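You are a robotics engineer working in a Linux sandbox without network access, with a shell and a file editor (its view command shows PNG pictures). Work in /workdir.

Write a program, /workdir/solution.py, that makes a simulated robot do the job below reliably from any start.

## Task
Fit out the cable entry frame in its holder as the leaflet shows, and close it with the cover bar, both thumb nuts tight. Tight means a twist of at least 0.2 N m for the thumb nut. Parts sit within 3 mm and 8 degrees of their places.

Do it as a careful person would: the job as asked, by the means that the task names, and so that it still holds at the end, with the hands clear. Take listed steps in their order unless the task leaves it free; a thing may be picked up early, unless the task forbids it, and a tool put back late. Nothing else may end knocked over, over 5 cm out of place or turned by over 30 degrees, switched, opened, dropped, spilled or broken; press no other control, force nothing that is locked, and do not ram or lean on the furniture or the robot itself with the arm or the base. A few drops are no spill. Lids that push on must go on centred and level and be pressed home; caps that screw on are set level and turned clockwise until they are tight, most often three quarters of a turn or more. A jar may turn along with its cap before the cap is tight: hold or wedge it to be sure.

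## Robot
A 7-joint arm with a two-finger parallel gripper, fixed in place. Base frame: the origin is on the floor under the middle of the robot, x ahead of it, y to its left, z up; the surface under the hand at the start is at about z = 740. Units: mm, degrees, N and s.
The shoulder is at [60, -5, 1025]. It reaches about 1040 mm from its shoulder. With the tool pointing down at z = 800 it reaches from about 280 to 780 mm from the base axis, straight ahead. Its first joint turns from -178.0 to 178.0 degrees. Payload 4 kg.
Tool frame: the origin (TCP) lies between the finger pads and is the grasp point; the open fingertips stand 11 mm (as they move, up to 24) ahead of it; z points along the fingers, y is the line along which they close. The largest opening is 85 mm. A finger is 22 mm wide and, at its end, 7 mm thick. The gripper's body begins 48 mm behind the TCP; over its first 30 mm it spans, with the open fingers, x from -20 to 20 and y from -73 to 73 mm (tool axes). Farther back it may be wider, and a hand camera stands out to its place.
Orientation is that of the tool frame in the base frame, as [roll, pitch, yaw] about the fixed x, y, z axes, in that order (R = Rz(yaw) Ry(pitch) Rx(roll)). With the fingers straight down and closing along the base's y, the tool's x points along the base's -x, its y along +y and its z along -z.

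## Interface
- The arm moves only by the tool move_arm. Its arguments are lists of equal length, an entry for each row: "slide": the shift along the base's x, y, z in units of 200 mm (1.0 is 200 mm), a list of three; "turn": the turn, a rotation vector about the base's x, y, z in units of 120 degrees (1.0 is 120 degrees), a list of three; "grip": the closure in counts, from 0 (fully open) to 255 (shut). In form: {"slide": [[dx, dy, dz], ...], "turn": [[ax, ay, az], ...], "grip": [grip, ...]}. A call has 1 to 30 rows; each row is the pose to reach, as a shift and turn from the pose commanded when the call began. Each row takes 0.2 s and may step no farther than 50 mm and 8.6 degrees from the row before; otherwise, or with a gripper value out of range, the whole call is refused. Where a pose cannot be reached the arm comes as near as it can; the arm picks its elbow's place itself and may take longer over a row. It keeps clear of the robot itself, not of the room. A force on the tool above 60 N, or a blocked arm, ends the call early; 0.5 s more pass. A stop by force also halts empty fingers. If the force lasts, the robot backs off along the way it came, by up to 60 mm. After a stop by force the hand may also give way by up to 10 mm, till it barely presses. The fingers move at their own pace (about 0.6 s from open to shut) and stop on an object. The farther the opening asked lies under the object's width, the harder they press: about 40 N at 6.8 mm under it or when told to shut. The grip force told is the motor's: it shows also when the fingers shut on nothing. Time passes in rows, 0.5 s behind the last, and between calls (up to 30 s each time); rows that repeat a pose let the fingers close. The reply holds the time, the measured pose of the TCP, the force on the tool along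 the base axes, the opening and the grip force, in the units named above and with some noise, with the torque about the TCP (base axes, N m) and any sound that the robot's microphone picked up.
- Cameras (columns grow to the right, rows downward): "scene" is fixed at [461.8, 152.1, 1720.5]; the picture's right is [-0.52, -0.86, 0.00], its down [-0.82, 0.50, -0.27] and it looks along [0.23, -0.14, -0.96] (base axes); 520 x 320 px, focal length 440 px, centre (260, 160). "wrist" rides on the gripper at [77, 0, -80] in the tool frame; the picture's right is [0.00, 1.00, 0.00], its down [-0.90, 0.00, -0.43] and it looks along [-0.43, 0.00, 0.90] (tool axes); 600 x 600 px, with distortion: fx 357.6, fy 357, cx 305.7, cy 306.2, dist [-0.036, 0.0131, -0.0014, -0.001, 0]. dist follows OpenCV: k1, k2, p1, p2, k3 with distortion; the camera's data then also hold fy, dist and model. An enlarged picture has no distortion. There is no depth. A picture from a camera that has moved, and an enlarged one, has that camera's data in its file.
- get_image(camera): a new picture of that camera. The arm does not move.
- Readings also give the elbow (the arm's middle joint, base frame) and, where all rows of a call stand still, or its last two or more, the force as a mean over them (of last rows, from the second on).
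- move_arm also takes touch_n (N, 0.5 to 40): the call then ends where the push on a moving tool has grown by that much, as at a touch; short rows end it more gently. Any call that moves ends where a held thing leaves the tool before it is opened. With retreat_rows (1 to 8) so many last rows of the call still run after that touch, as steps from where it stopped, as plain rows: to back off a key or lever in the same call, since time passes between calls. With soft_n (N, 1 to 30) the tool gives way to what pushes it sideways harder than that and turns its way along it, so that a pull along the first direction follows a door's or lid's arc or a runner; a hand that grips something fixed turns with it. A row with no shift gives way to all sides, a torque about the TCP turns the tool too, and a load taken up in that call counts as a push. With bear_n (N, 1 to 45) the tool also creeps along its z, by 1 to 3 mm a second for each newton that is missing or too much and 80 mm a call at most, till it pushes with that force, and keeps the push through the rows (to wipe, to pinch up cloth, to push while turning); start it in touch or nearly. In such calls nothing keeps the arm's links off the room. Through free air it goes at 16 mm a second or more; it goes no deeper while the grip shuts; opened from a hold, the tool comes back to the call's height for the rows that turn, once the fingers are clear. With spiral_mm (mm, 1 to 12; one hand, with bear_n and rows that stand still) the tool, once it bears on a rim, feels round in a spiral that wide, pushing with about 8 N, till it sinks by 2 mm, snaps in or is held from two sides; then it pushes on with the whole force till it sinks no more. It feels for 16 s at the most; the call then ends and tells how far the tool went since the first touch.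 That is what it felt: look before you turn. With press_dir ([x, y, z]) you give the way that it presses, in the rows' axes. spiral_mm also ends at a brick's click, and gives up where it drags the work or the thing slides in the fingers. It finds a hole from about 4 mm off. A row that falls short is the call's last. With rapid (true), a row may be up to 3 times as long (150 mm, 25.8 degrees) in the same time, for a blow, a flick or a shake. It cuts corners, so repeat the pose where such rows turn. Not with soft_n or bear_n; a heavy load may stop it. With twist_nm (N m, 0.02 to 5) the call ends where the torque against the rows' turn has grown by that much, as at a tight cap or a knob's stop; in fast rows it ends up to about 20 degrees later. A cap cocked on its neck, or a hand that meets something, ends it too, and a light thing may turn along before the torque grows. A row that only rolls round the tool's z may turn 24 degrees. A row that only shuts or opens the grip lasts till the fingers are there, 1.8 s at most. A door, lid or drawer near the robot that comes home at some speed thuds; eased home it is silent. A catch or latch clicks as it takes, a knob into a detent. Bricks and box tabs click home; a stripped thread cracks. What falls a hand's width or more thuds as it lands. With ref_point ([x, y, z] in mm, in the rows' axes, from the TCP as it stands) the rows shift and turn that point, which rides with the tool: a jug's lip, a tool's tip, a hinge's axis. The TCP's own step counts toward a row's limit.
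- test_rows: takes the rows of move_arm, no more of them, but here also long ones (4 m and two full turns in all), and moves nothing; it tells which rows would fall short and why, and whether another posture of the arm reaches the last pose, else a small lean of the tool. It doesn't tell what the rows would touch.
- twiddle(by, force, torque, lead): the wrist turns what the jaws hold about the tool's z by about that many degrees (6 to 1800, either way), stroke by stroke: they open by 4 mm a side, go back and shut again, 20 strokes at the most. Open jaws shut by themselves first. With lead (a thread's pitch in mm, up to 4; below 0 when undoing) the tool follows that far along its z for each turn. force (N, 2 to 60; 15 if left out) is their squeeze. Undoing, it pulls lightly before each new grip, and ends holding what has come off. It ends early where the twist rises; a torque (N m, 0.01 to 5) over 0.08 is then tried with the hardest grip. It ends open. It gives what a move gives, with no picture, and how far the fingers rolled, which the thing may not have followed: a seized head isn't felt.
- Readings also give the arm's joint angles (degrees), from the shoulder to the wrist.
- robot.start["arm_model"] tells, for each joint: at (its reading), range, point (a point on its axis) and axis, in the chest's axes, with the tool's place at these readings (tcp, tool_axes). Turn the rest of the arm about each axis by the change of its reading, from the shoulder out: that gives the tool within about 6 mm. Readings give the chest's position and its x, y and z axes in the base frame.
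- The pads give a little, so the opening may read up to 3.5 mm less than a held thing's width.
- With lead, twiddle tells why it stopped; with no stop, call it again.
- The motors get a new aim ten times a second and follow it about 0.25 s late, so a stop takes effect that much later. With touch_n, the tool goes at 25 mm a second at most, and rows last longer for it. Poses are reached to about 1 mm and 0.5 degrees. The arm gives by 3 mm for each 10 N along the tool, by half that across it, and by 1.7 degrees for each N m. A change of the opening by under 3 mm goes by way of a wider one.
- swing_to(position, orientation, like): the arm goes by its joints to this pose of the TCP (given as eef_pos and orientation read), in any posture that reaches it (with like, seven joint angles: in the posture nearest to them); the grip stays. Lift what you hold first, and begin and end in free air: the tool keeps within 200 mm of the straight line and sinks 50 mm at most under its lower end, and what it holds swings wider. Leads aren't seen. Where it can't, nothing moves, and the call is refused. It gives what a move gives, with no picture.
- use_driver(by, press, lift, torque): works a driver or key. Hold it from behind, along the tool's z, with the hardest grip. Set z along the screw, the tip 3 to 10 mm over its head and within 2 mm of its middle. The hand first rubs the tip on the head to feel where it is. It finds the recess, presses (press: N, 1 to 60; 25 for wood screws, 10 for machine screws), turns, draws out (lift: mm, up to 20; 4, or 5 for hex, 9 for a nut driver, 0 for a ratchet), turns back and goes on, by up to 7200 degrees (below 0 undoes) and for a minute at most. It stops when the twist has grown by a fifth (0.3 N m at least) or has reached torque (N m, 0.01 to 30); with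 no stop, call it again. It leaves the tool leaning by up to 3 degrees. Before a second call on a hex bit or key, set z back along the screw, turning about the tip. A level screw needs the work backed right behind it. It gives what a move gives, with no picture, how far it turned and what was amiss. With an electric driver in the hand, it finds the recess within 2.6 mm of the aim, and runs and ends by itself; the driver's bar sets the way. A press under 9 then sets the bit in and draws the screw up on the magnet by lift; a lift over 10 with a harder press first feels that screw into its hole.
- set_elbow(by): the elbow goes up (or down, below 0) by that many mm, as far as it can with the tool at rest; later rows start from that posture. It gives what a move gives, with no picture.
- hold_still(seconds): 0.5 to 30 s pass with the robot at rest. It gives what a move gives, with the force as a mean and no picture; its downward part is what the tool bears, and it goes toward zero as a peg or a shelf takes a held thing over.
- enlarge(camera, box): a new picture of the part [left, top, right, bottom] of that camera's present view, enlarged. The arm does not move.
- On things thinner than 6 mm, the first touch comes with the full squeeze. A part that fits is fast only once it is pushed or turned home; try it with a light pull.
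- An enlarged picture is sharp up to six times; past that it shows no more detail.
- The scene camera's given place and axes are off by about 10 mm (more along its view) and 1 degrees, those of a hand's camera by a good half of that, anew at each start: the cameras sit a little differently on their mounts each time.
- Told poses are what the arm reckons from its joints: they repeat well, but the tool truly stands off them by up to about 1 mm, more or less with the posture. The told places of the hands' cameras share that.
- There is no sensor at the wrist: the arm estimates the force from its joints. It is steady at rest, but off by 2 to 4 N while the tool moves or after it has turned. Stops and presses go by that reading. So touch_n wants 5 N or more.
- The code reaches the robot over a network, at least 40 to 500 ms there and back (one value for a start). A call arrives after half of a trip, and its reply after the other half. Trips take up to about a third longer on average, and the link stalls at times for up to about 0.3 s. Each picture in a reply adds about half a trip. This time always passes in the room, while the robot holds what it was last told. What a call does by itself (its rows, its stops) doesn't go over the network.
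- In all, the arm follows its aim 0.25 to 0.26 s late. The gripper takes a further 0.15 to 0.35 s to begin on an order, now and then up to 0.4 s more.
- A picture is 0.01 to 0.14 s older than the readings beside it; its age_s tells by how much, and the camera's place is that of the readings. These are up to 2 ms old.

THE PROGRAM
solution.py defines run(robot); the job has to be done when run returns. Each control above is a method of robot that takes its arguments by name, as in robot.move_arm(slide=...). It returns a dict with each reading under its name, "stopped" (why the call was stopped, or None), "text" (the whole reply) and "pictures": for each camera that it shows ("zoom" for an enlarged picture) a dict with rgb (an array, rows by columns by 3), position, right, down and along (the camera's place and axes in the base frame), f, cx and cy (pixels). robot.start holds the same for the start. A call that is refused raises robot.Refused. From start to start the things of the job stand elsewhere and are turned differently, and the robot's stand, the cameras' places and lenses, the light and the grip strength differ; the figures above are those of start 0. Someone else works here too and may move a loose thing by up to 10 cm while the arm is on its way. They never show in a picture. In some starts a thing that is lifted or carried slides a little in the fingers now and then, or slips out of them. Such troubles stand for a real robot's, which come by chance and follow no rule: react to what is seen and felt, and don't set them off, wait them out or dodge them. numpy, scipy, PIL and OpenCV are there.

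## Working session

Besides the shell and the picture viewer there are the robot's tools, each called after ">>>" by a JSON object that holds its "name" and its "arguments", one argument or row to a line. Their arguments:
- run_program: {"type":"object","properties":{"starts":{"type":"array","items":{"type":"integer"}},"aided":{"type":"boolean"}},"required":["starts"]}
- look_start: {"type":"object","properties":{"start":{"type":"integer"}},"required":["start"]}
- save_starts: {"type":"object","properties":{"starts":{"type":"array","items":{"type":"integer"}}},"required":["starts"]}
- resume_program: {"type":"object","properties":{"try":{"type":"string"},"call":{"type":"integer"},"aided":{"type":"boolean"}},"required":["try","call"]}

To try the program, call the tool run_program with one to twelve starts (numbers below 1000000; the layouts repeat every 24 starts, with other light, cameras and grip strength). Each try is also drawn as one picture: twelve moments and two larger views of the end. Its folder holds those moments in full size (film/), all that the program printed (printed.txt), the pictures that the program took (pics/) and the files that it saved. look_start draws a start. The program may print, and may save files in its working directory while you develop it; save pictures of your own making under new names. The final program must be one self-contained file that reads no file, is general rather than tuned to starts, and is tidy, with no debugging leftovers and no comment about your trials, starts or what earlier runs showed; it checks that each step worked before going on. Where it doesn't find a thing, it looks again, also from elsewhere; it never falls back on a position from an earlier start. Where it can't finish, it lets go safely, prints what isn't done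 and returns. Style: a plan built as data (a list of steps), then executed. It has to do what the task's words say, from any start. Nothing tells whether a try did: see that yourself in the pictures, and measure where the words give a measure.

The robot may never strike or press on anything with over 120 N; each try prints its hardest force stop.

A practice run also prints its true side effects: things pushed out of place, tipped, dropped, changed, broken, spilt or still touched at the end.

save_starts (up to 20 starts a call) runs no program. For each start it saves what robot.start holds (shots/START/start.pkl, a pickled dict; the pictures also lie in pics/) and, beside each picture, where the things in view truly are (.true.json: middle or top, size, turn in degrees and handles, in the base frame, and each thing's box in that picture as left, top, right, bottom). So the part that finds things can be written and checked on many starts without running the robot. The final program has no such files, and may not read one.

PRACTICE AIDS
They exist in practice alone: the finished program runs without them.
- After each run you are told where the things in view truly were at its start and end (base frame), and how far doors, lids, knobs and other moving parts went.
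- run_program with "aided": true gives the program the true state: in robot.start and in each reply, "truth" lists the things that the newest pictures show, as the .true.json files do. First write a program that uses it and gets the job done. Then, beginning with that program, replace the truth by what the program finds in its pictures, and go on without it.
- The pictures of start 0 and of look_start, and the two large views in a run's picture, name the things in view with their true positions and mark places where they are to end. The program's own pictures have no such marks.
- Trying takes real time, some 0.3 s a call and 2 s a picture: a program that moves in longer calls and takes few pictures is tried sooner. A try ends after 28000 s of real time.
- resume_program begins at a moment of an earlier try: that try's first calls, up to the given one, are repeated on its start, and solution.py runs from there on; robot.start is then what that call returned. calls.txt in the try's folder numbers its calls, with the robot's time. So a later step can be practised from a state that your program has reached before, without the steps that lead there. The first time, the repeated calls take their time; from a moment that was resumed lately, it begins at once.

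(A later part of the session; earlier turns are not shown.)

```bash
cd /workdir && sed -n 420,900p solution.py
```

```text
@dataclass
class Fit:
    """A shape's pose, and the edges of the picture that bear it out."""
    picture: Picture
    where: np.ndarray
    support: float = 0.0  # the share of the expected edges that were found
    score: float = 0.0    # the same, with less for edges that lie a little off
    points: np.ndarray = None
    pixels: np.ndarray = None
    normals: np.ndarray = None
    weights: np.ndarray = None

    def misses(self, where, camera=None):
        """How far each found edge lies from that of the shape at this pose, in mm."""
        pixels = self.picture.project(apply(where, self.points), camera)
        return ((pixels - self.pixels) * self.normals).sum(1) / self.picture.scale(self.where[:3, 3])


def solve(misses, weights, values, spread, tolerance, rounds=4):
    """Robust least squares over values that are expected within the spread of zero."""
    prior = np.diag(np.asarray(spread, float) ** -2)
    for _ in range(rounds):
        miss = misses(values)
        slopes = np.array([misses(values + step) - miss for step in 0.01 * np.eye(len(values))]) / 0.01
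        weighted = slopes * weights / (tolerance ** 2 + miss ** 2)
        values = values - np.linalg.solve(weighted @ slopes.T + prior, weighted @ miss + prior @ values)
    return values


def refine(picture, shape, guess, blockers, spread, axes=np.eye(3), reach=2.0):
    """Lays the shape on the picture's edges. The spread is the guess's along and about the axes."""
    def place(values):
        return moved(guess, axes @ values[:3], axes @ values[3:])

    scale = picture.scale(guess[:3, 3])
    near = max(0.4, 1.2 / scale)
    values = np.zeros(6)
    for width in np.geomspace(max(reach, 2 * near), 2 * near, 4):
        where = place(values)
        points, normals, weights = picture.outline(shape, where, blockers)
        if len(points) < 15:
            return Fit(picture, guess)
        pixels = picture.project(apply(where, points))
        offsets, clearness = picture.edges_near(pixels, normals, width * scale)
        fit = Fit(picture, where, points=points, pixels=pixels + offsets[:, None] * normals,
                  normals=normals, weights=120 * weights * clearness / weights.sum())
        values = solve(lambda v: fit.misses(place(v)), fit.weights, values, spread, width / 3)
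    fit.where = place(values)
    closeness = (clearness > 0) * (1 - np.abs(fit.misses(fit.where)) / near).clip(min=0)
    fit.support = np.average(closeness > 0, weights=weights)
    fit.score = (fit.support + np.average(closeness, weights=weights)) / 2
    return fit


def match(picture, shape, guesses, shifts, step, blockers, spread, axes=np.eye(3), keep=3,
          merit=lambda fit: fit.score):
    """Tries each guess at each shift, refines the likeliest and gives the best fit.

    Blockers are things that may hide the shape; the rough search heeds only the first, the gripper.
    """
    field = picture.edge_field(max(1.0, 0.45 * step * picture.scale(guesses[0][:3, 3])))
    ranked = []
    for guess in guesses:
        points, normals, weights = picture.outline(shape, guess, blockers[:1])
        if len(points) < 15:
            continue
        some = slice(None, None, max(1, len(points) // 120))
        edges = picture.look_up(field, apply(guess, points[some]) + shifts[:, None])
        agreement = (edges * (normals[some] @ (1, -1j)) ** 2).real
        scores = np.average(agreement, axis=1, weights=weights[some])
        for _ in range(2):
            best = scores.argmax()
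            ranked.append((scores[best], moved(guess, shifts[best])))
            scores[norm(shifts - shifts[best], axis=1) < 2.5 * step] = -1
    ranked.sort(key=lambda entry: -entry[0])
    fits = [refine(picture, shape, guess, blockers, spread, axes, 1.5 * step) for _, guess in ranked[:keep]]
    return max(fits, key=merit, default=Fit(picture, guesses[0]))


class Search:
    """The search for a part in an enlarged picture, given a mask of the part's colour."""

    def __init__(self, picture, part, mask, frame, fitted):
        self.picture, self.part, self.mask, self.table_z = picture, part, mask, frame[2, 3]
        self.blockers = [picture.gripper, (FRAME, frame), *fitted]
        self.backdrop = [picture.gripper, (BARE_FRAME, frame), *fitted]  # these may have the part's colour

    def plausibility(self, where):
        """From 0 to 1: whether the colour fills the part and ends with it, and there is room for it."""
        picture, shape, radius = self.picture, self.part.shape, self.part.radius + 4
        across = span(radius, radius / 30)
        points = where[:3, 3] + lattice(across, across, [0]) @ picture.camera[:3, :3].T
        points = points[picture.shows(points, self.blockers)]
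        behind = 2 * points - picture.eye
        within, rim, around = (shape.hides(apply(inv(where), behind), apply(inv(where), picture.eye), slack)
                               for slack in (1, -1, -4))
        around &= ~rim & picture.shows(behind, self.backdrop) & (self.part.colour != "black")  # so are shadows
        coloured = picture.look_up(self.mask, points)
        filled, spilt = (coloured[region].sum() / max(region.sum(), 40) for region in (within, around))
        body = apply(where, np.vstack([shape.points, *(0.4 * side * np.diag(self.part.size) for side in SIDES)]))
        sunk = max(self.table_z - 1 - body[:, 2].min(), -clearance(body, self.blockers[1:]))
        return min(1, filled / 0.6) * (1 - spilt) * (1 - np.clip(0.05 * (sunk - 2), 0, 0.4))

    def likeness(self, fit):
        return fit.support * self.plausibility(fit.where)

    def merit(self, fit):
        return fit.score * self.plausibility(fit.where)

    def near(self, guesses, extent, step, rises, tilt, keep):
        """The best fit beside the guesses, and at these heights over them along the line of sight."""
        ray = self.picture.eye - guesses[0][:3, 3]
        shifts = lattice(span(extent, step), span(extent, step), rises) @ np.array([X, Y, ray / ray[2]])
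        return match(self.picture, self.part.shape, guesses, shifts, step, self.blockers,
                     [5, 5, max(5, tilt), tilt, tilt, 10], keep=keep, merit=self.merit)

    def level_fits(self, point):
        """Fits near the point for each way in which the part can lie level."""
        for rest in self.part.rests:
            guesses = [pose(point, axes) for axes in self.part.headings(rest)]
            fit = self.near(guesses, 9, 1.5, span(10, 10), tilt=1, keep=3)
            yield from (fit, self.near([fit.where], 3, 1, span(12, 4), tilt=1, keep=6))

    def tilted_fit(self, where):
        guesses = [moved(where, turn=turn) for turn in lattice(span(12, 6), span(12, 6), span(5, 5))]
        return self.near(guesses, 3, 1, span(12, 4), tilt=10, keep=6)

    def leaning_fits(self, point):
        """Fits from a slower search, for a part that may lie on other things or lean on them."""
        part, rises = self.part, self.table_z + np.arange(10, 100, 16) - point[2]
        tilts = [rot(tilt) for tilt in lattice(span(45, 15), span(45, 15), [0])
                 if norm(tilt) < (25 if part.round else 46)]
        for rest in part.rests:
            guesses = [pose(point, tilt @ axes) for axes in part.headings(rest)[::2] for tilt in tilts]
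            fit = self.near(guesses, max(10, part.radius / 2), max(2, part.radius / 20), rises, tilt=10, keep=20)
            yield from (fit, self.tilted_fit(fit.where))

    def locate(self, point, hints, least=FAIR):
        """The part's pose near the point, or None if no fit has the least likeness. Hints are likely poses."""
        level = max(self.level_fits(point), key=self.merit)
        fits = [level, *map(self.tilted_fit, hints)]
        if 0.1 < max(map(self.likeness, fits)) < (0.83 if level.support < 0.95 else 0.7):
            fits += [self.tilted_fit(level.where), *self.leaning_fits(point)]

        def rank(fit):
            jump = sum(norm(fit.where[:3, 3] - hint[:3, 3]) for hint in hints)
            return self.merit(fit) + 0.06 * (fit is level) - np.clip(0.01 * (jump - 12), 0, 0.2)

        best = max(fits, key=rank)
        return best.where if self.likeness(best) > least else None


def find_pads(picture, opening):
    """Where the tool seems to be from a camera that may sit askew on its mount."""
    axes, fit = picture.camera[:3, :3], Fit(picture, picture.tool)
    for extent, step in ((21, 1.5), (2, 1)):
        guesses = [moved(fit.where, turn=turn * axes[:, 2]) for turn in span(1.5, 1.5)]
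        shifts = lattice(span(extent, step), span(extent, step), span(1.7 * extent, 2 * step)) @ axes.T
        fit = match(picture, pads_shape(opening), guesses, shifts, step, [], [5] * 3 + [0.6] * 3, keep=6)
    return fit


def calibrate(mount, pad_fits, frame_fits):
    """The camera's pose on the tool and the level frame's pose that suit all fits together."""
    seen = frame_fits[-1].where
    frame = pose(seen[:3, 3], rot(bearing(seen[:3, 0]) * Z))

    def unpack(values):
        return moved(mount, values[:3], values[3:6]), moved(frame, values[6:9], values[9] * Z)

    def misses(values):
        camera, where = unpack(values)
        return np.concatenate([fit.misses(np.eye(4), camera) for fit in pad_fits]
                              + [fit.misses(where, fit.picture.tool @ camera) for fit in frame_fits])

    weights = np.concatenate([3 * fit.weights for fit in pad_fits] + [fit.weights for fit in frame_fits])
    values = np.zeros(10)
    for tolerance in (5, 1, 0.3):
        values = solve(misses, weights, values, [8] * 3 + [1] * 3 + [20] * 4, tolerance)
    return unpack(values)


class Survey:
    """A picture taken straight down from high up, sorted into table, parts and larger things."""

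    def __init__(self, picture, table_z, white, known):
        self.picture, self.table_z = picture, table_z
        self.scale = picture.f / (picture.eye[2] - table_z)
        self.in_sight = ~self.silhouette([picture.gripper], margin=8)
        self.table_colour = np.median(picture.rgb[self.in_sight], axis=0)
        masks = colour_masks(picture, white, self.table_colour)
        self.large = self._wider_than(~masks["table"] & ~self.silhouette(known), 95) & self.in_sight
        self.masks = {name: mask & self.in_sight & ~self.large for name, mask in masks.items()}
        self.depth_in_large = self._depth(self.large)
        self.free_around = self._depth(cv2.medianBlur(np.uint8(self.masks["table"]), 5))

    def _depth(self, mask):
        return cv2.distanceTransform(np.uint8(mask), cv2.DIST_L2, 5) / self.scale

    def _wider_than(self, mask, width):
        """The parts of the mask that are so wide, if it goes on beyond the picture."""
        rim = int(width * self.scale)
        closed = cv2.morphologyEx(np.uint8(mask), cv2.MORPH_CLOSE, np.ones((3, 3)))
        cores = self._depth(np.pad(closed, rim, constant_values=1)) > width / 2
        return (self._depth(~cores) <= width / 2 + 2)[rim:-rim, rim:-rim]

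    def silhouette(self, things, margin=2):
        mask = np.zeros(self.picture.rgb.shape[:2], np.uint8)
        for corners in (apply(where, lattice(*box.T)) for shape, where in things for box in shape.hulls):
            if apply(inv(self.picture.camera), corners)[:, 2].min() > 10:
                cv2.fillConvexPoly(mask, cv2.convexHull(np.int32(self.picture.project(corners))), 1)
        return cv2.dilate(mask, np.ones((2 * margin + 1,) * 2)) > 0

    def blobs(self, colour, size, known=()):
        """The middles of the patches that might be a thing of this size, the likeliest first."""
        mask = self.masks[colour] & ~self.silhouette(known)
        mask = cv2.morphologyEx(np.uint8(mask), cv2.MORPH_CLOSE, np.ones((3, 3)))
        mask = cv2.morphologyEx(mask, cv2.MORPH_OPEN, np.ones((5, 5)))
        found = []
        for contour in cv2.findContours(mask, cv2.RETR_EXTERNAL, cv2.CHAIN_APPROX_SIMPLE)[0]:
            middle, sides, _ = cv2.minAreaRect(contour)
            ratios = (np.sort(sides) + 1) / self.scale / 1.15 / np.sort(size[:2])
            oddness = np.abs(np.log(ratios)).sum() + 1 - cv2.contourArea(contour) / max(np.prod(sides), 1)
            if oddness < 2:
                found.append((oddness, middle))
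        return [np.array(middle) for _, middle in sorted(found)]

    def value_at(self, layer, points, height=0):
        return self.picture.look_up(layer, points * (1, 1, 0) + (self.table_z + height) * Z)

    def overlap(self, points, loose):
        """How deep the points reach into the leaning leaflet or the loose parts."""
        heights = (2 * self.value_at(self.depth_in_large, points)).clip(max=270)
        for part in loose:
            mask, height = self.masks[part.colour], part.size[2]
            under = self.value_at(mask, points) & self.value_at(mask, points, height)
            heights = np.maximum(heights, height * under)
        return ((self.table_z + heights + 8 - points[:, 2]) * (heights > 0)).max(initial=0)


# ---------------------------------------------------------------- the hand

SHOULDER = np.array([60.0, -5.0, 1025.0])
WRIST = np.array([0.0, 0.0, -309.5])  # in the tool's frame
REACH = (280, 720)                    # from the shoulder to the wrist
PITCHES = (-32, 58)                   # beyond these, the camera or the wrist meets the table
FULLY_OPEN = 85.0


class Setback(Exception):
    """Something went wrong that another attempt may mend."""


def attitude(heading, pitch=0.0, roll=0.0):
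    """The tool's axes. Pitch is about the line along which the fingers close and raises the camera."""
    return Rotation.from_euler("ZXY", [heading, roll, pitch], degrees=True).as_matrix() @ DOWN


def angles(axes):
    """The heading, pitch and roll of the tool's axes."""
    level = axes[:3, :3] @ DOWN
    return np.array([bearing(level[:, 1]) - 90, bearing((level[2, 2], -level[2, 0])),
                     90 - angle(level[:, 1], Z)])


def easy_heading(point):
    """The heading at which the last joint is in the middle of its range."""
    return bearing(point - SHOULDER) - 180


def stretch(tool):
    return norm(apply(tool, WRIST) - SHOULDER)


def drawn_in(tool):
    """The tool's pose, drawn towards the shoulder if the arm would be stretched too far."""
    inward = unit((SHOULDER - apply(tool, WRIST)) * (1, 1, 0))
    return moved(tool, inward * 1.1 * max(0, stretch(tool) - REACH[1] - 4))


def at_level(tool, z):
    return drawn_in(moved(tool, (z - tool[2, 3]) * Z))


def grip_counts(opening):
    return int(round(255 * np.clip(1 - opening / FULLY_OPEN, 0, 1)))


def hand_points(opening):
    """Points on the outside of the gripper and its camera."""
    shape = gripper_shape(opening)
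    shape.block((-20, 20), (-64, 64), (-80, -48))
    shape.block((40, 100), (-25, 25), (-110, -62))
    return shape.points


def camera_pose(data):
    axes = np.c_[data["right"], data["down"], data["along"]]
    return pose(data["position"], Rotation.from_matrix(axes).as_matrix())


class Hand:
    """The arm, the gripper and the camera on it."""

    def __init__(self, robot):
        self.robot, self.reading = robot, robot.start
        self.aim, self.grip = self.tool, 0  # as last commanded
        self.lens = robot.start["pictures"]["wrist"]
        self.mount = self.told_mount = inv(self.tool) @ camera_pose(self.lens)

    @property
    def tool(self):
        axes = Rotation.from_euler("xyz", self.reading["orientation"], degrees=True).as_matrix()
        return pose(self.reading["eef_pos"], axes)

    @property
    def opening(self):
        return self.reading["grip_width"]

    @property
    def elbow_up(self):
        return abs(self.reading["joint angles"][2]) < 20

    def _follow(self, path, **options):
        reply = self.reading = self.robot.move_arm(
            slide=[((row[:3, 3] - self.aim[:3, 3]) / 200).tolist() for row in path],
            turn=[(rotvec(row[:3, :3] @ self.aim[:3, :3].T) / 120).tolist() for row in path],
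            grip=[self.grip] * len(path), **options)
        end, tool = path[-1], self.tool
        shift, turn = tool[:3, 3] - end[:3, 3], rotvec(tool[:3, :3] @ end[:3, :3].T)
        arrived = not reply["stopped"] and "out of reach" not in reply["text"] and norm(shift) < 10
        self.aim = moved(end, 0.25 * shift, 0.25 * turn) if arrived else tool
        return arrived

    def move(self, target, opening=None, pace=40, **options):
        """Goes straight there at so many mm a row. Tells whether nothing stopped it."""
        if opening is not None:
            self.grip = grip_counts(opening)
        start, end = self.aim[:3, 3], target[:3, 3]
        first, last = angles(self.aim), angles(target)
        first[0] = wrapped(first[0], easy_heading(start) + self.reading["joint angles"][6])
        slight = abs(wrapped(last[0] - first[0])) < 20
        last[0] = wrapped(last[0], first[0] if slight else easy_heading(end))
        rows = 1 + int(max(norm(end - start) / pace, np.abs(last - first).sum() / 8))
        path = [drawn_in(pose(start + share * (end - start), attitude(*first + share * (last - first))))
                for share in np.arange(1, rows + 1) / rows]
        legs = (path[i:i + 28] for i in range(0, rows, 28))
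        return all(self._follow(leg + leg[-1:] * 2, **options) for leg in legs)

    def go(self, target, opening=None, pace=40):
        if not self.move(target, opening, pace):
            raise Setback("the arm was stopped on its way")

    def feel(self, target, force=8):
        """Goes slowly towards the target until it touches something. Gives the way that is left."""
        self.move(target, pace=3, touch_n=force)
        return norm(self.tool[:3, 3] - target[:3, 3])

    def set_opening(self, opening):
        self.grip = grip_counts(opening)
        self._follow([self.aim] * 2)

    def raise_elbow(self):
        """Undoes the sideways drift of the elbow that comes with turning the hand."""
        if not self.elbow_up:
            self.reading = self.robot.set_elbow(by=100)

    def go_aloft(self, target):
        """Goes to a pose in free air and ends there with the elbow up."""
        arrived = self.move(target, FULLY_OPEN)
        self.raise_elbow()
        if not (arrived and self.elbow_up):
            orientation = Rotation.from_matrix(target[:3, :3]).as_euler("xyz", degrees=True)
            self.reading = self.robot.swing_to(position=target[:3, 3].tolist(), orientation=orientation.tolist(),
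                                               like=[float(bearing(target[:3, 3])), 20, 0, 70, 0, 75, 0])
            self.aim = self.tool
            self.go(target)

    def look(self, centre=None, radius=None):
        """A picture of all that the camera sees, or an enlarged one of a ball in the room."""
        size = np.array(self.lens["rgb"].shape[1::-1])
        corner, sides = np.zeros(2), size
        if centre is not None:
            local = apply(inv(self.tool @ self.mount), centre)
            scale = self.lens["f"] / max(local[2], 30)
            sides = np.full(2, int(np.clip(2 * radius * scale, size.max() / 6, size.min())))
            middle = local[:2] * scale + (self.lens["cx"], self.lens["cy"])
            corner = np.clip(middle - sides / 2, 0, size - sides).astype(int)
        box = [int(value) for value in (*corner, *(corner + sides))]
        data = self.robot.enlarge(camera="wrist", box=box)["pictures"]["zoom"]
        axes = camera_pose(data)[:3, :3] @ self.told_mount[:3, :3].T
        return Picture(data, pose(self.tool[:3, 3], axes), self.mount, self.opening)

    def spin(self, degrees, torque, lead):
        """Spins what is between the fingers clockwise. Gives how far, and whether it came to a stop."""
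        self.reading = self.robot.twiddle(by=degrees, torque=torque, lead=lead)
        self.aim = self.tool
        return self.reading["fingers rolled"], bool(self.reading["stopped"])

    def wring(self, torque):
        """Turns clockwise with the hardest grip, in short tugs, until two of them have met this twist."""
        opening, met = self.opening, 0
        for turn in (64, *[8] * 12):
            self.set_opening(0)
            self._follow([moved(self.aim, turn=-part * Z) for part in range(8, turn + 1, 8)])
            loaded = self.reading["torque"][2]
            self.set_opening(opening)  # the arm stays at rest, so the reading's offset stays the same
            met += loaded - self.reading["torque"][2] >= torque
            if met == 2:
                return True
        return False


# ---------------------------------------------------------------- grasps

LEAN_AT_FRAME = 14  # the most that the hand may lean as it puts a part in
FINGER_ROOM = 10    # by how much the fingers open wider than a part
HOVER = 60          # how far short of its grasp the hand takes a last look
HOVER_ROOM = 30     # by how much the fingers open wider for that look


@dataclass
class Grasp:
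    tool: np.ndarray
    width: float

    @property
    def hover(self):
        return self.tool @ pose(-HOVER * Z)

    def at_hand(self, tool):
        """Whether the tool can go straight on to this grasp."""
        off = inv(self.hover) @ tool
        return norm(off[:3, 3]) < 15 and norm(rotvec(off[:3, :3])) < 20


def squared(part, held, askew):
    """The part's pose in the hand once the fingers have shut on it. Askew, they hold it by two edges."""
    for index in [2] if part.round else np.abs(held[1, :3]).argsort()[:2]:
        axis = held[:3, index]
        if not askew or abs(axis[0]) > 0.7:
            held = moved(held, turn=turn_onto(axis, axis * (1, 0, 1)))
    return moved(held, -held[1, 3] * Y)


def facing(part, held):
    """Of the poses in the hand that look alike, the one that is most nearly square with the tool."""
    if part.round:
        return pose(held[:3, 3], rot(turn_onto(-Z, held[:3, 2])) @ DOWN)
    alike = [held] + [held @ pose(axes=rot(180 * axis)) for axis in (X, Y, Z)]
    return max(alike, key=lambda other: np.trace(other[:3, :3] @ DOWN))


def righting(part, held):
    """The pitch and roll of the tool at which the part, held with these axes, stands upright."""
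    options = []
    for side in (1,) if part.round else SIDES:
        up = DOWN @ held[:3, 2] * side
        roll = 90 - angle(up, Y)
        pitch = wrapped(bearing((up[2], -up[0])), np.mean(PITCHES)) if abs(roll) < 60 else 0.0
        options.append((pitch, roll))
    return min(options, key=lambda option: abs(option[0] - np.mean(PITCHES)))


def goes_in(part, held):
    """Whether the part, held with these axes, can be put in without a new grasp."""
    lengthwise = part.round or abs(held[1, 1]) > 0.9
    return lengthwise and norm(righting(part, held)) <= LEAN_AT_FRAME


def awkwardness(part, held):
    """A cost for the leaning or the new grasps that a part held with these axes will need."""
    pitch, roll = righting(part, held)
    if goes_in(part, held):
        return np.hypot(pitch, roll)
    return 30 + abs(pitch - np.clip(pitch, *PITCHES)) + abs(roll)


def approaches(part, where, dislike):
    """The tool axes at which the fingers can close on the part, each with its cost and width."""
```

```bash
cd /workdir && sed -n 900,1390p solution.py
```

```text
    """The tool axes at which the fingers can close on the part, each with its cost and width."""
    if part.round:
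        turns = [rot(turn * Z) for turn in range(0, 360, 15)]
    else:
        turns = Rotation.create_group("O").as_matrix()
    for turn in turns:
        width = part.size[1] if part.round else np.abs(turn[:, 1]) @ part.size
        heading, square, roll = angles(where[:3, :3] @ turn @ DOWN)
        twist = abs(wrapped(heading - easy_heading(where[:3, 3])))
        if width > 60 or abs(roll) > 46 or twist > 155 or (abs(square) > 46 and not part.round):
            continue
        for pitch in {*np.clip(square + span(24, 6), *PITCHES), *np.linspace(*PITCHES, 4)}:
            axes = attitude(heading, pitch, roll)
            cost = awkwardness(part, axes.T @ where[:3, :3]) + dislike(axes) + 0.05 * abs(pitch)
            for skew in span(24, 4):
                yield cost + 1.5 * abs(skew) + 0.2 * abs(roll + skew), (heading, pitch, roll + skew), width


@cache
def swept_points(width):
    """Points that the hand passes on its way to grasping a part so wide."""
    near, wide = hand_points(width + FINGER_ROOM), hand_points(width + HOVER_ROOM)
    return np.vstack([near, near - HOVER / 2 * Z, wide - (HOVER - 5) * Z])


def choose_grasp(part, where, start, table_z, crowding, dislike):
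    """The grasp within reach that is least awkward and keeps the hand clearest of other things."""
    floor = max(table_z, apply(where, part.shape.points)[:, 2].min() - part.room_below)
    options = [(cost + along ** 2 / 45, bearings, width, along)
               for cost, bearings, width in approaches(part, where, dislike)
               for along in span(max(0, part.size[0] / 2 - 25), 15)]
    best, least = None, np.inf
    for cost, bearings, width, along in sorted(options):
        if cost >= least:
            break
        axes = attitude(*bearings)
        tool = pose(apply(where, along * X) + axes[:, 2] * (part.grip_depth - fingertip(width)), axes)
        if not REACH[0] < stretch(tool) < REACH[1]:
            continue
        points = apply(tool, swept_points(width))
        for lift in max(0, floor + 2 - points[:, 2].min()) + np.array([0, 0.4, 0.8]) * part.grip_depth:
            grasp = Grasp(moved(tool, lift * Z), width)
            total = cost + 1.5 * lift + 15 * crowding(points + lift * Z, part) + 12 * (not grasp.at_hand(start))
            if total < least:
                best, least = grasp, total
    if best is None:
        raise Setback(f"the {part.name} is out of reach")
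    return best


# ---------------------------------------------------------------- the job

TRAVEL = 150  # the TCP's height over the table on its way
VIEWPOINTS = ((585, 50), (430, 0), (520, 290), (520, -240))  # from where the table is searched
FRAME_VIEWS = ((0, 25), (45, -10), (90, 0), (140, -20))       # turn and pitch of the hand
SEAT_VIEWS = ((140, -20), (-140, -20))
NUDGES = ((0, 0), (0, 0), (0.7, 0), (-0.7, 0), (0, 1), (0, -1), (1.4, 0), (-1.4, 0))
TIGHT, THREAD_LEAD = 0.2, 1.0
NUT_GRIP = 3.5  # how far the fingertips reach past a nut's middle as they turn it


class Job:
    """What is known of the table, and the things that can be done on it."""

    def __init__(self, robot):
        self.hand = Hand(robot)
        self.table_z, self.white = 740.0, np.full(3, 255.0)
        self.frame = self.survey = None
        self.fitted = {}    # shapes and poses of the parts that are in, by their places
        self.begun = set()  # places that a part has been brought to
        self.held = None    # the pose of the part in the fingers, in the tool's frame
        self.width = 0.0    # of that part, between the fingers
        self.failed_grasps = []

    # ---- seeing

    def assembly(self):
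        return [] if self.frame is None else [(FRAME, self.frame), *self.fitted.values()]

    def go_over(self, x, y):
        self.hand.go_aloft(pose((x, y, self.table_z + 380), attitude(-180, 16)))

    def surveys(self):
        """Surveys from all viewpoints; after each failed grasp, another one comes first."""
        for viewpoint in np.roll(VIEWPOINTS, -len(self.failed_grasps), axis=0):
            self.go_over(*viewpoint)
            self.survey = Survey(self.hand.look(), self.table_z, self.white, self.assembly())
            yield self.survey

    def face(self, point, turn, pitch):
        """Brings the point before the camera, clear of the fingers."""
        axes = attitude(easy_heading(point) + turn, pitch)
        self.hand.raise_elbow()
        self.hand.go(pose(point - 130 * axes[:, 2], axes), FULLY_OPEN)

    def search(self, part, point, radius):
        picture = self.hand.look(point, radius)
        mask = colour_masks(picture, self.white, self.survey.table_colour)[part.colour]
        return Search(picture, part, mask, self.frame, self.fitted.values())

    def find_frame(self, _):
        """Finds the frame, and with it the camera's true pose on the hand and the look of white."""
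        hand = self.hand
        for survey in self.surveys():
            top = survey.picture
            pads = find_pads(top, hand.opening)
            if pads.support < 0.8:
                continue
            hand.mount = inv(pads.where) @ top.camera
            for pixel in survey.blobs("black", (148, 25))[:4]:
                foot = top.at_height(pixel, self.table_z + 40) - 40 * Z
                picture = hand.look(foot + 40 * Z, 125)
                guesses = [pose(foot, rot(yaw * Z)) for yaw in range(0, 360, 4)]
                fit = match(picture, FRAME, guesses, lattice(span(24, 3), span(24, 3), [0]), 3,
                            [picture.gripper], [8, 8, 5, 1, 1, 5], keep=6)
                if fit.support > 0.5 and self.measure_frame(fit, pads):
                    return
        raise Setback("the frame is not to be seen")

    def measure_frame(self, fit, pads):
        hand, fits = self.hand, []
        for view in FRAME_VIEWS:
            middle = apply(fit.where, 45 * Z)
            self.face(middle, *view)
            picture = hand.look(middle, 125)
            fit = match(picture, FRAME, [fit.where, moved(fit.where, turn=180 * Z)],
                        lattice(span(12, 2), span(12, 2), span(9, 3)), 2, [picture.gripper], [5] * 3 + [2] * 3)
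            if fit.support < 0.5:
                return False
            fits.append(fit)
        mount, frame = calibrate(hand.mount, [pads], fits)
        if any(np.median(np.abs(fit.misses(frame, fit.picture.tool @ mount))) > 0.8 for fit in fits):
            return False
        hand.mount, self.frame, self.table_z = mount, frame, frame[2, 3]
        label = apply(fit.where, lattice(span(30, 1), span(4.5, 1.5) - 30, [8.3]))
        self.white = np.percentile(picture.look_up(picture.smooth, label), 70, axis=0)
        return True

    def inspect(self, part, point, hints=(), least=FAIR):
        """The pose of such a part at about that point, or None."""
        return self.search(part, point, 1.3 * part.radius + 14).locate(point, hints, least)

    def sightings(self, part):
        """Points at which the part may be: first away from the frame, then on it."""
        alike = [thing for place, thing in self.fitted.items() if part in (place.part, BAR)]
        alike += [(BARE_FRAME, self.frame)] * (part is BAR)
        for survey in self.surveys():
            tried = []
            for known in (self.assembly(), alike):
                for pixel in survey.blobs(part.colour, part.size, known)[:3]:
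                    if all(norm(pixel - other) > 4 for other in tried):
                        tried.append(pixel)
                        yield survey.picture.at_height(pixel, self.table_z + 18)

    def find(self, part):
        for least in (SURE, FAIR):
            for point in self.sightings(part):
                where = self.inspect(part, point, least=least)
                if where is not None:
                    return where
        raise Setback(f"the {part.name} is not to be seen")

    def measure_held(self, part):
        """Looks how the part sits in the fingers."""
        self.check_hold(part)
        picture = self.hand.look(apply(self.hand.tool, self.held[:3, 3]), 1.15 * part.radius + 12)
        askew = self.hand.opening > self.width + 0.6
        guess, axes = picture.tool @ squared(part, self.held, askew), picture.tool[:3, :3]
        blockers = [picture.gripper] + self.assembly()
        spread = [3, 0.3, 3, 5, 5, 2] if askew else [3, 0.3, 3, 0.1, 5, 0.3]
        fit = refine(picture, part.shape, guess, blockers, spread, axes, reach=1)
        slides = lattice(span(12, 0.75), [0], span(21, 0.75) + 9) @ axes.T
        for tilts in ([0], span(24, 100 / part.radius)):  # it may have slid, or turned as well
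            guesses = [moved(guess, turn=tilt * axes[:, 1]) for tilt in tilts]
            other = match(picture, part.shape, guesses, slides, 1, blockers, spread, axes, keep=5)
            if other.score > fit.score + 0.03:
                fit = other
        if fit.support < 0.55:
            raise Setback(f"the {part.name} can't be made out in the fingers")
        self.held = inv(picture.tool) @ fit.where

    def frame_from_here(self, part):
        """The frame's pose as the camera sees it now, so that its errors and the part's cancel."""
        picture = self.hand.look(apply(self.frame, 45 * Z), 125)
        blockers = [picture.gripper, (part.shape, picture.tool @ self.held), *self.fitted.values()]
        fit = refine(picture, FRAME, self.frame, blockers, [1, 1, 0.1, 0.02, 0.02, 0.3], reach=1.5)
        return fit.where if fit.support > 0.45 else self.frame

    def look_at_seat(self, place):
        """The pose of the part that is in its guides or on them; None if it isn't there."""
        part, seat = place.part, self.frame @ place.seat
        shifts = lattice(span(2, 1), span(2, 1), np.arange(-1, part.mouth - place.foot - 2))
        for view in SEAT_VIEWS:
            self.face(seat[:3, 3], *view)
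            search = self.search(part, seat[:3, 3], part.radius + 25)
            fit = match(search.picture, part.shape, [seat], shifts, 1, search.blockers, [1, 1, 3, 2, 2, 1],
                        merit=search.merit)
            likeness = search.likeness(fit)
            if not 0.4 < likeness < SURE:
                return fit.where if likeness > 0.4 else None
        return search.locate(fit.where[:3, 3], [fit.where])

    def height_in_guides(self, place, where):
        """How far over its seat a part at this pose stands; None if there is none in the guides."""
        if where is None:
            return None
        off = inv(self.frame @ place.seat) @ where
        square = off[2, 2] if place.part.round else np.abs(off.diagonal()).min()
        inside = norm(off[:2, 3]) < 4 and -4 < off[2, 3] < place.part.mouth - place.foot - 2
        return off[2, 3] if inside and square > np.cos(np.radians(8)) else None

    def crowding(self, points, part):
        """How far these points of the hand reach into things other than the part."""
        placed = [place.part for place in self.fitted]
        loose = [other for other in (GREY, BLUE, GREEN, RED) if other not in placed + [part]]
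        return max(0, 2 - clearance(points, self.assembly())) + 0.2 * self.survey.overlap(points, loose)

    def dislike(self, axes):
        """A cost for grasping with these axes: for turning the hand, and for repeating what has failed."""
        cost = 0.03 * abs(wrapped(angles(axes)[0] - bearing(self.frame[:3, 0])))
        for failed in self.failed_grasps:
            _, across, along = (axes.T @ failed.tool[:3, :3]).diagonal()
            cost += (16 + 4 * across) * (across * along) ** 4
        return cost

    # ---- handling

    def holding(self):
        return self.held is not None and -3 < self.hand.opening - self.width < 4

    def check_hold(self, part):
        if not self.holding():
            raise Setback(f"the {part.name} is not in the fingers")

    def rise(self):
        """Goes straight up out of whatever is near, then to the height for travelling."""
        hand, level = self.hand, self.table_z + TRAVEL
        if hand.aim[2, 3] < level - 40:
            hand.move(moved(hand.aim, 25 * Z), pace=10)
        if hand.aim[2, 3] < level - 5:
            hand.move(at_level(hand.aim, level), pace=25)

    def carry(self, part, tool):
        """Takes the held part to over that pose of the tool, high enough to pass the studs."""
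        hand = self.hand
        hang = hand.aim[2, 3] - apply(hand.aim @ self.held, part.shape.points)[:, 2].min()
        level = self.table_z + max(TRAVEL, STUD_TOP + 12 + hang)
        if hand.aim[2, 3] < level - 5:
            hand.move(at_level(hand.aim, level), pace=20)
        arrived = hand.move(at_level(tool, level), pace=20)
        self.check_hold(part)
        if not arrived:
            raise Setback(f"the arm was stopped on its way with the {part.name}")

    def release(self):
        self.held = None
        self.hand.set_opening(max(self.width, self.hand.opening) + FINGER_ROOM)
        self.hand.move(self.hand.aim @ pose(-30 * Z), pace=10)
        self.rise()

    def hover_over(self, part, where):
        """Brings the open hand close. Gives the grasp, and the part's pose as seen from there."""
        hand = self.hand
        for _ in range(6):
            grasp = choose_grasp(part, where, hand.tool, self.table_z, self.crowding, self.dislike)
            if grasp.at_hand(hand.tool):
                return grasp, where
            self.rise()
            if not hand.move(at_level(grasp.hover, self.table_z + TRAVEL), grasp.width + HOVER_ROOM):
                break
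            hand.raise_elbow()
            where = self.inspect(part, where[:3, 3], [where]) if hand.move(grasp.hover, pace=20) else None
            if where is None:
                break
        self.failed_grasps.append(grasp)
        raise Setback(f"the {part.name} is not where it was seen, or the hand can't get there")

    def pick(self, part, where):
        hand = self.hand
        grasp, where = self.hover_over(part, where)
        self.failed_grasps.append(grasp)
        hand.go(grasp.tool @ pose((10 - HOVER) * Z), grasp.width + FINGER_ROOM)
        short = hand.feel(grasp.tool, force=10)
        if short > part.grip_depth + 1:
            raise Setback(f"the fingers met something on their way to the {part.name}")
        if short > 2:
            hand.move(moved(hand.tool, 1.5 * Z))
        hand.set_opening(0)
        self.held, self.width = squared(part, inv(hand.tool) @ where, askew=True), grasp.width
        self.check_hold(part)
        self.failed_grasps.clear()
        self.rise()
        self.measure_held(part)

    def free_spot(self, part):
        """A bare spot of the table, handy for the arm."""
        spots = lattice(np.arange(450, 620, 10), span(300, 10), [self.table_z])
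        room = np.minimum(self.survey.value_at(self.survey.free_around, spots),
                          [clearance([spot], [(FRAME, self.frame)]) for spot in spots])
        way = norm(spots - self.hand.tool[:3, 3], axis=1)
        return spots[(room.clip(max=part.radius + 70) - 0.05 * way).argmax()]

    def set_down(self, part):
        """Puts the held part on the table, as nearly upright as the hand can lean."""
        hand, spot = self.hand, self.free_spot(part)
        lean = np.clip(righting(part, self.held), (PITCHES[0], -40), (PITCHES[1], 40))
        options = []
        for turn in span(150, 30):
            tool = pose(spot, attitude(easy_heading(spot) + turn, *lean))
            points = apply(tool @ self.held, part.shape.points)
            tool = moved(tool, spot - (*points[:, :2].mean(0), points[:, 2].min()))
            crowding = self.crowding(apply(tool, hand_points(self.width + FINGER_ROOM)), part)
            strain = max(0, abs(stretch(tool) - 520) - 100)
            options.append((20 * crowding + 0.2 * strain + self.dislike(tool[:3, :3]), turn, tool))
        tool = min(options)[2]
        self.rise()
        self.carry(part, tool)
        hand.go(moved(tool, 45 * Z), pace=20)
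        hand.feel(moved(tool, -5 * Z))
        self.release()

    def let_go(self, place):
        """Empties the hand safely and takes it clear."""
        if self.holding():
            self.set_down(place.part)
        elif self.held is not None:
            self.release()
        self.rise()
        self.go_over(*VIEWPOINTS[0])

    def line_up(self, place, nudge):
        """Brings the held part just over its guides. Gives the pose of its seat."""
        hand, part = self.hand, place.part
        above = pose((part.mouth - place.foot + 5) * Z)
        seat = self.frame @ place.seat
        for _ in range(4):
            self.measure_held(part)
            if not goes_in(part, self.held):
                raise Setback(f"the {part.name} has turned in the fingers")
            held = facing(part, self.held)
            off = inv(seat @ above) @ hand.tool @ held
            if norm(off[:3, 3]) < 5:
                seat = self.frame_from_here(part) @ place.seat @ pose((*nudge, 0))
            hand.feel(seat @ above @ inv(held), force=10)
            if norm(off[:3, 3]) < 2 and angle(off[:3, 2], Z) < 2:
                break
        return seat

    def put_in(self, place):
        """Lowers the held part down its guides and lets it go."""
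        hand, part = self.hand, place.part
        if not goes_in(part, self.held):
            raise Setback(f"the {part.name} needs another grasp")
        self.begun.add(place)
        self.carry(part, self.frame @ place.seat @ inv(facing(part, self.held)))
        for nudge in NUDGES:
            seat = self.line_up(place, nudge)
            start = hand.aim
            hand.feel(moved(seat, -1.5 * Z) @ inv(facing(part, self.held)))
            self.check_hold(part)
            if part.caught < 10:  # a slide in the fingers could pass for that much
                self.measure_held(part)
            foot = place.foot + (inv(seat) @ hand.tool @ self.held)[2, 3]
            if foot < part.mouth - part.caught:
                self.release()
                return
            hand.move(start, pace=5)
        raise Setback(f"the {part.name} doesn't go in")

    def around(self, place, height, depth):
        """The tool's pose with the fingers so deep around a part that stands so high in its guides."""
        return self.frame @ place.seat @ pose((height - depth + fingertip(place.part.size[1])) * Z, DOWN)

    def reach_for(self, place, height, depth):
        hand, tool = self.hand, self.around(place, height, depth)
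        hand.go(at_level(tool, self.table_z + TRAVEL), place.part.size[1] + FINGER_ROOM)
        if hand.feel(tool, force=10) > 3:
            raise Setback(f"the fingers met something on their way to the {place.part.name}")

    def press_home(self, place, height):
        self.reach_for(place, height, place.part.grip_depth)
        self.hand.set_opening(0)
        self.hand.feel(moved(self.hand.aim, -(height + 5) * Z), force=20)
        self.release()

    # ---- steps

    def insert(self, place):
        """Sees to it that the part is in. Gives how far over its seat it stands."""
        part = place.part
        self.fitted.pop(place, None)
        where = self.look_at_seat(place) if place in self.begun else None
        if self.height_in_guides(place, where) is None:
            if where is None:
                where = self.find(part)
            if self.height_in_guides(place, where) is None:  # pulling it out would lift the frame
                self.pick(part, where)
                self.put_in(place)
            where = self.look_at_seat(place)
        height = self.height_in_guides(place, where)
        if height is not None and height > part.proud:
            self.press_home(place, height)
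            height = self.height_in_guides(place, self.look_at_seat(place))
        if height is None or height > part.proud + 1:
            raise Setback(f"the {part.name} is not in its seat")
        self.fitted[place] = (part.shape, moved(self.frame @ place.seat, height * part.round * Z))
        return height

    def tighten(self, place):
        hand, height = self.hand, self.insert(place)
        self.reach_for(place, height, NUT_GRIP)
        stopped = False
        while height > (1.2 if stopped else 0.3):
            hand.raise_elbow()
            rolled, stopped = hand.spin(min(900, 360 * height / THREAD_LEAD), 1.25 * TIGHT, THREAD_LEAD)
            height -= THREAD_LEAD * max(rolled, 90) / 360
            hand.go(self.around(place, height, NUT_GRIP))
        for _ in range(3):
            tight = hand.wring(TIGHT)
            hand.go(self.around(place, height, NUT_GRIP))
            if tight:
                break
        self.rise()
        if self.insert(place) > 2.5 or not tight:
            raise Setback("the thumb nut is not tight on the bar")

    def carry_out(self, step):
        """Tries the step until it has worked. Tells whether it has."""
        troubles = (Setback, self.hand.robot.Refused, ArithmeticError, np.linalg.LinAlgError)
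        for _ in range(step.attempts):
            try:
                step.action(self, step.place)
                return True
            except troubles as trouble:
                print(f"{step.name}: {trouble}")
            for _ in range(3):
                with suppress(*troubles):
                    self.let_go(step.place)
                    break
        return False


# ---------------------------------------------------------------- the plan

@dataclass(frozen=True)
class Place:
    """Where a part belongs: how far along the frame, and the height of its foot."""
    part: Part
    x: float
    foot: float

    @property
    def seat(self):
        return pose((self.x, 0, self.foot + self.part.size[2] / 2))


@dataclass(frozen=True)
class Step:
    name: str
    action: Callable
    place: Place = None
    attempts: int = 12
    needed: bool = True  # by the steps that follow


FIRST_NUT, SECOND_NUT = (Place(NUT, side * STUD_X, RIM + BAR_HEIGHT) for side in SIDES)
PLAN = [
    Step("find the frame", Job.find_frame, attempts=3),
    Step("fit the grey grommet", Job.insert, Place(GREY, -39.2, FLOOR)),
    Step("fit the green grommet", Job.insert, Place(GREEN, -4.05, FLOOR)),
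    Step("fit the red grommet", Job.insert, Place(RED, -4.05, FLOOR + GREEN.size[2])),
    Step("fit the blue grommet", Job.insert, Place(BLUE, 31.1, FLOOR)),
    Step("fit the cover bar", Job.insert, Place(BAR, 0, RIM)),
    Step("put on the first thumb nut", Job.insert, FIRST_NUT),
    Step("tighten the first thumb nut", Job.tighten, FIRST_NUT, attempts=3, needed=False),
    Step("put on the second thumb nut", Job.insert, SECOND_NUT),
    Step("tighten the second thumb nut", Job.tighten, SECOND_NUT, attempts=3, needed=False),
    Step("take the hand clear", Job.let_go, attempts=2),
]


def run(robot):
    job, undone = Job(robot), []
    for step in PLAN:
        blocked = step.place and any(earlier.needed for earlier in undone)
        if blocked or not job.carry_out(step):
            undone.append(step)
    if undone:
        print("Not done:", "; ".join(step.name for step in undone))
    else:
        print("The frame is fitted out and closed, and both thumb nuts are tight.")
```

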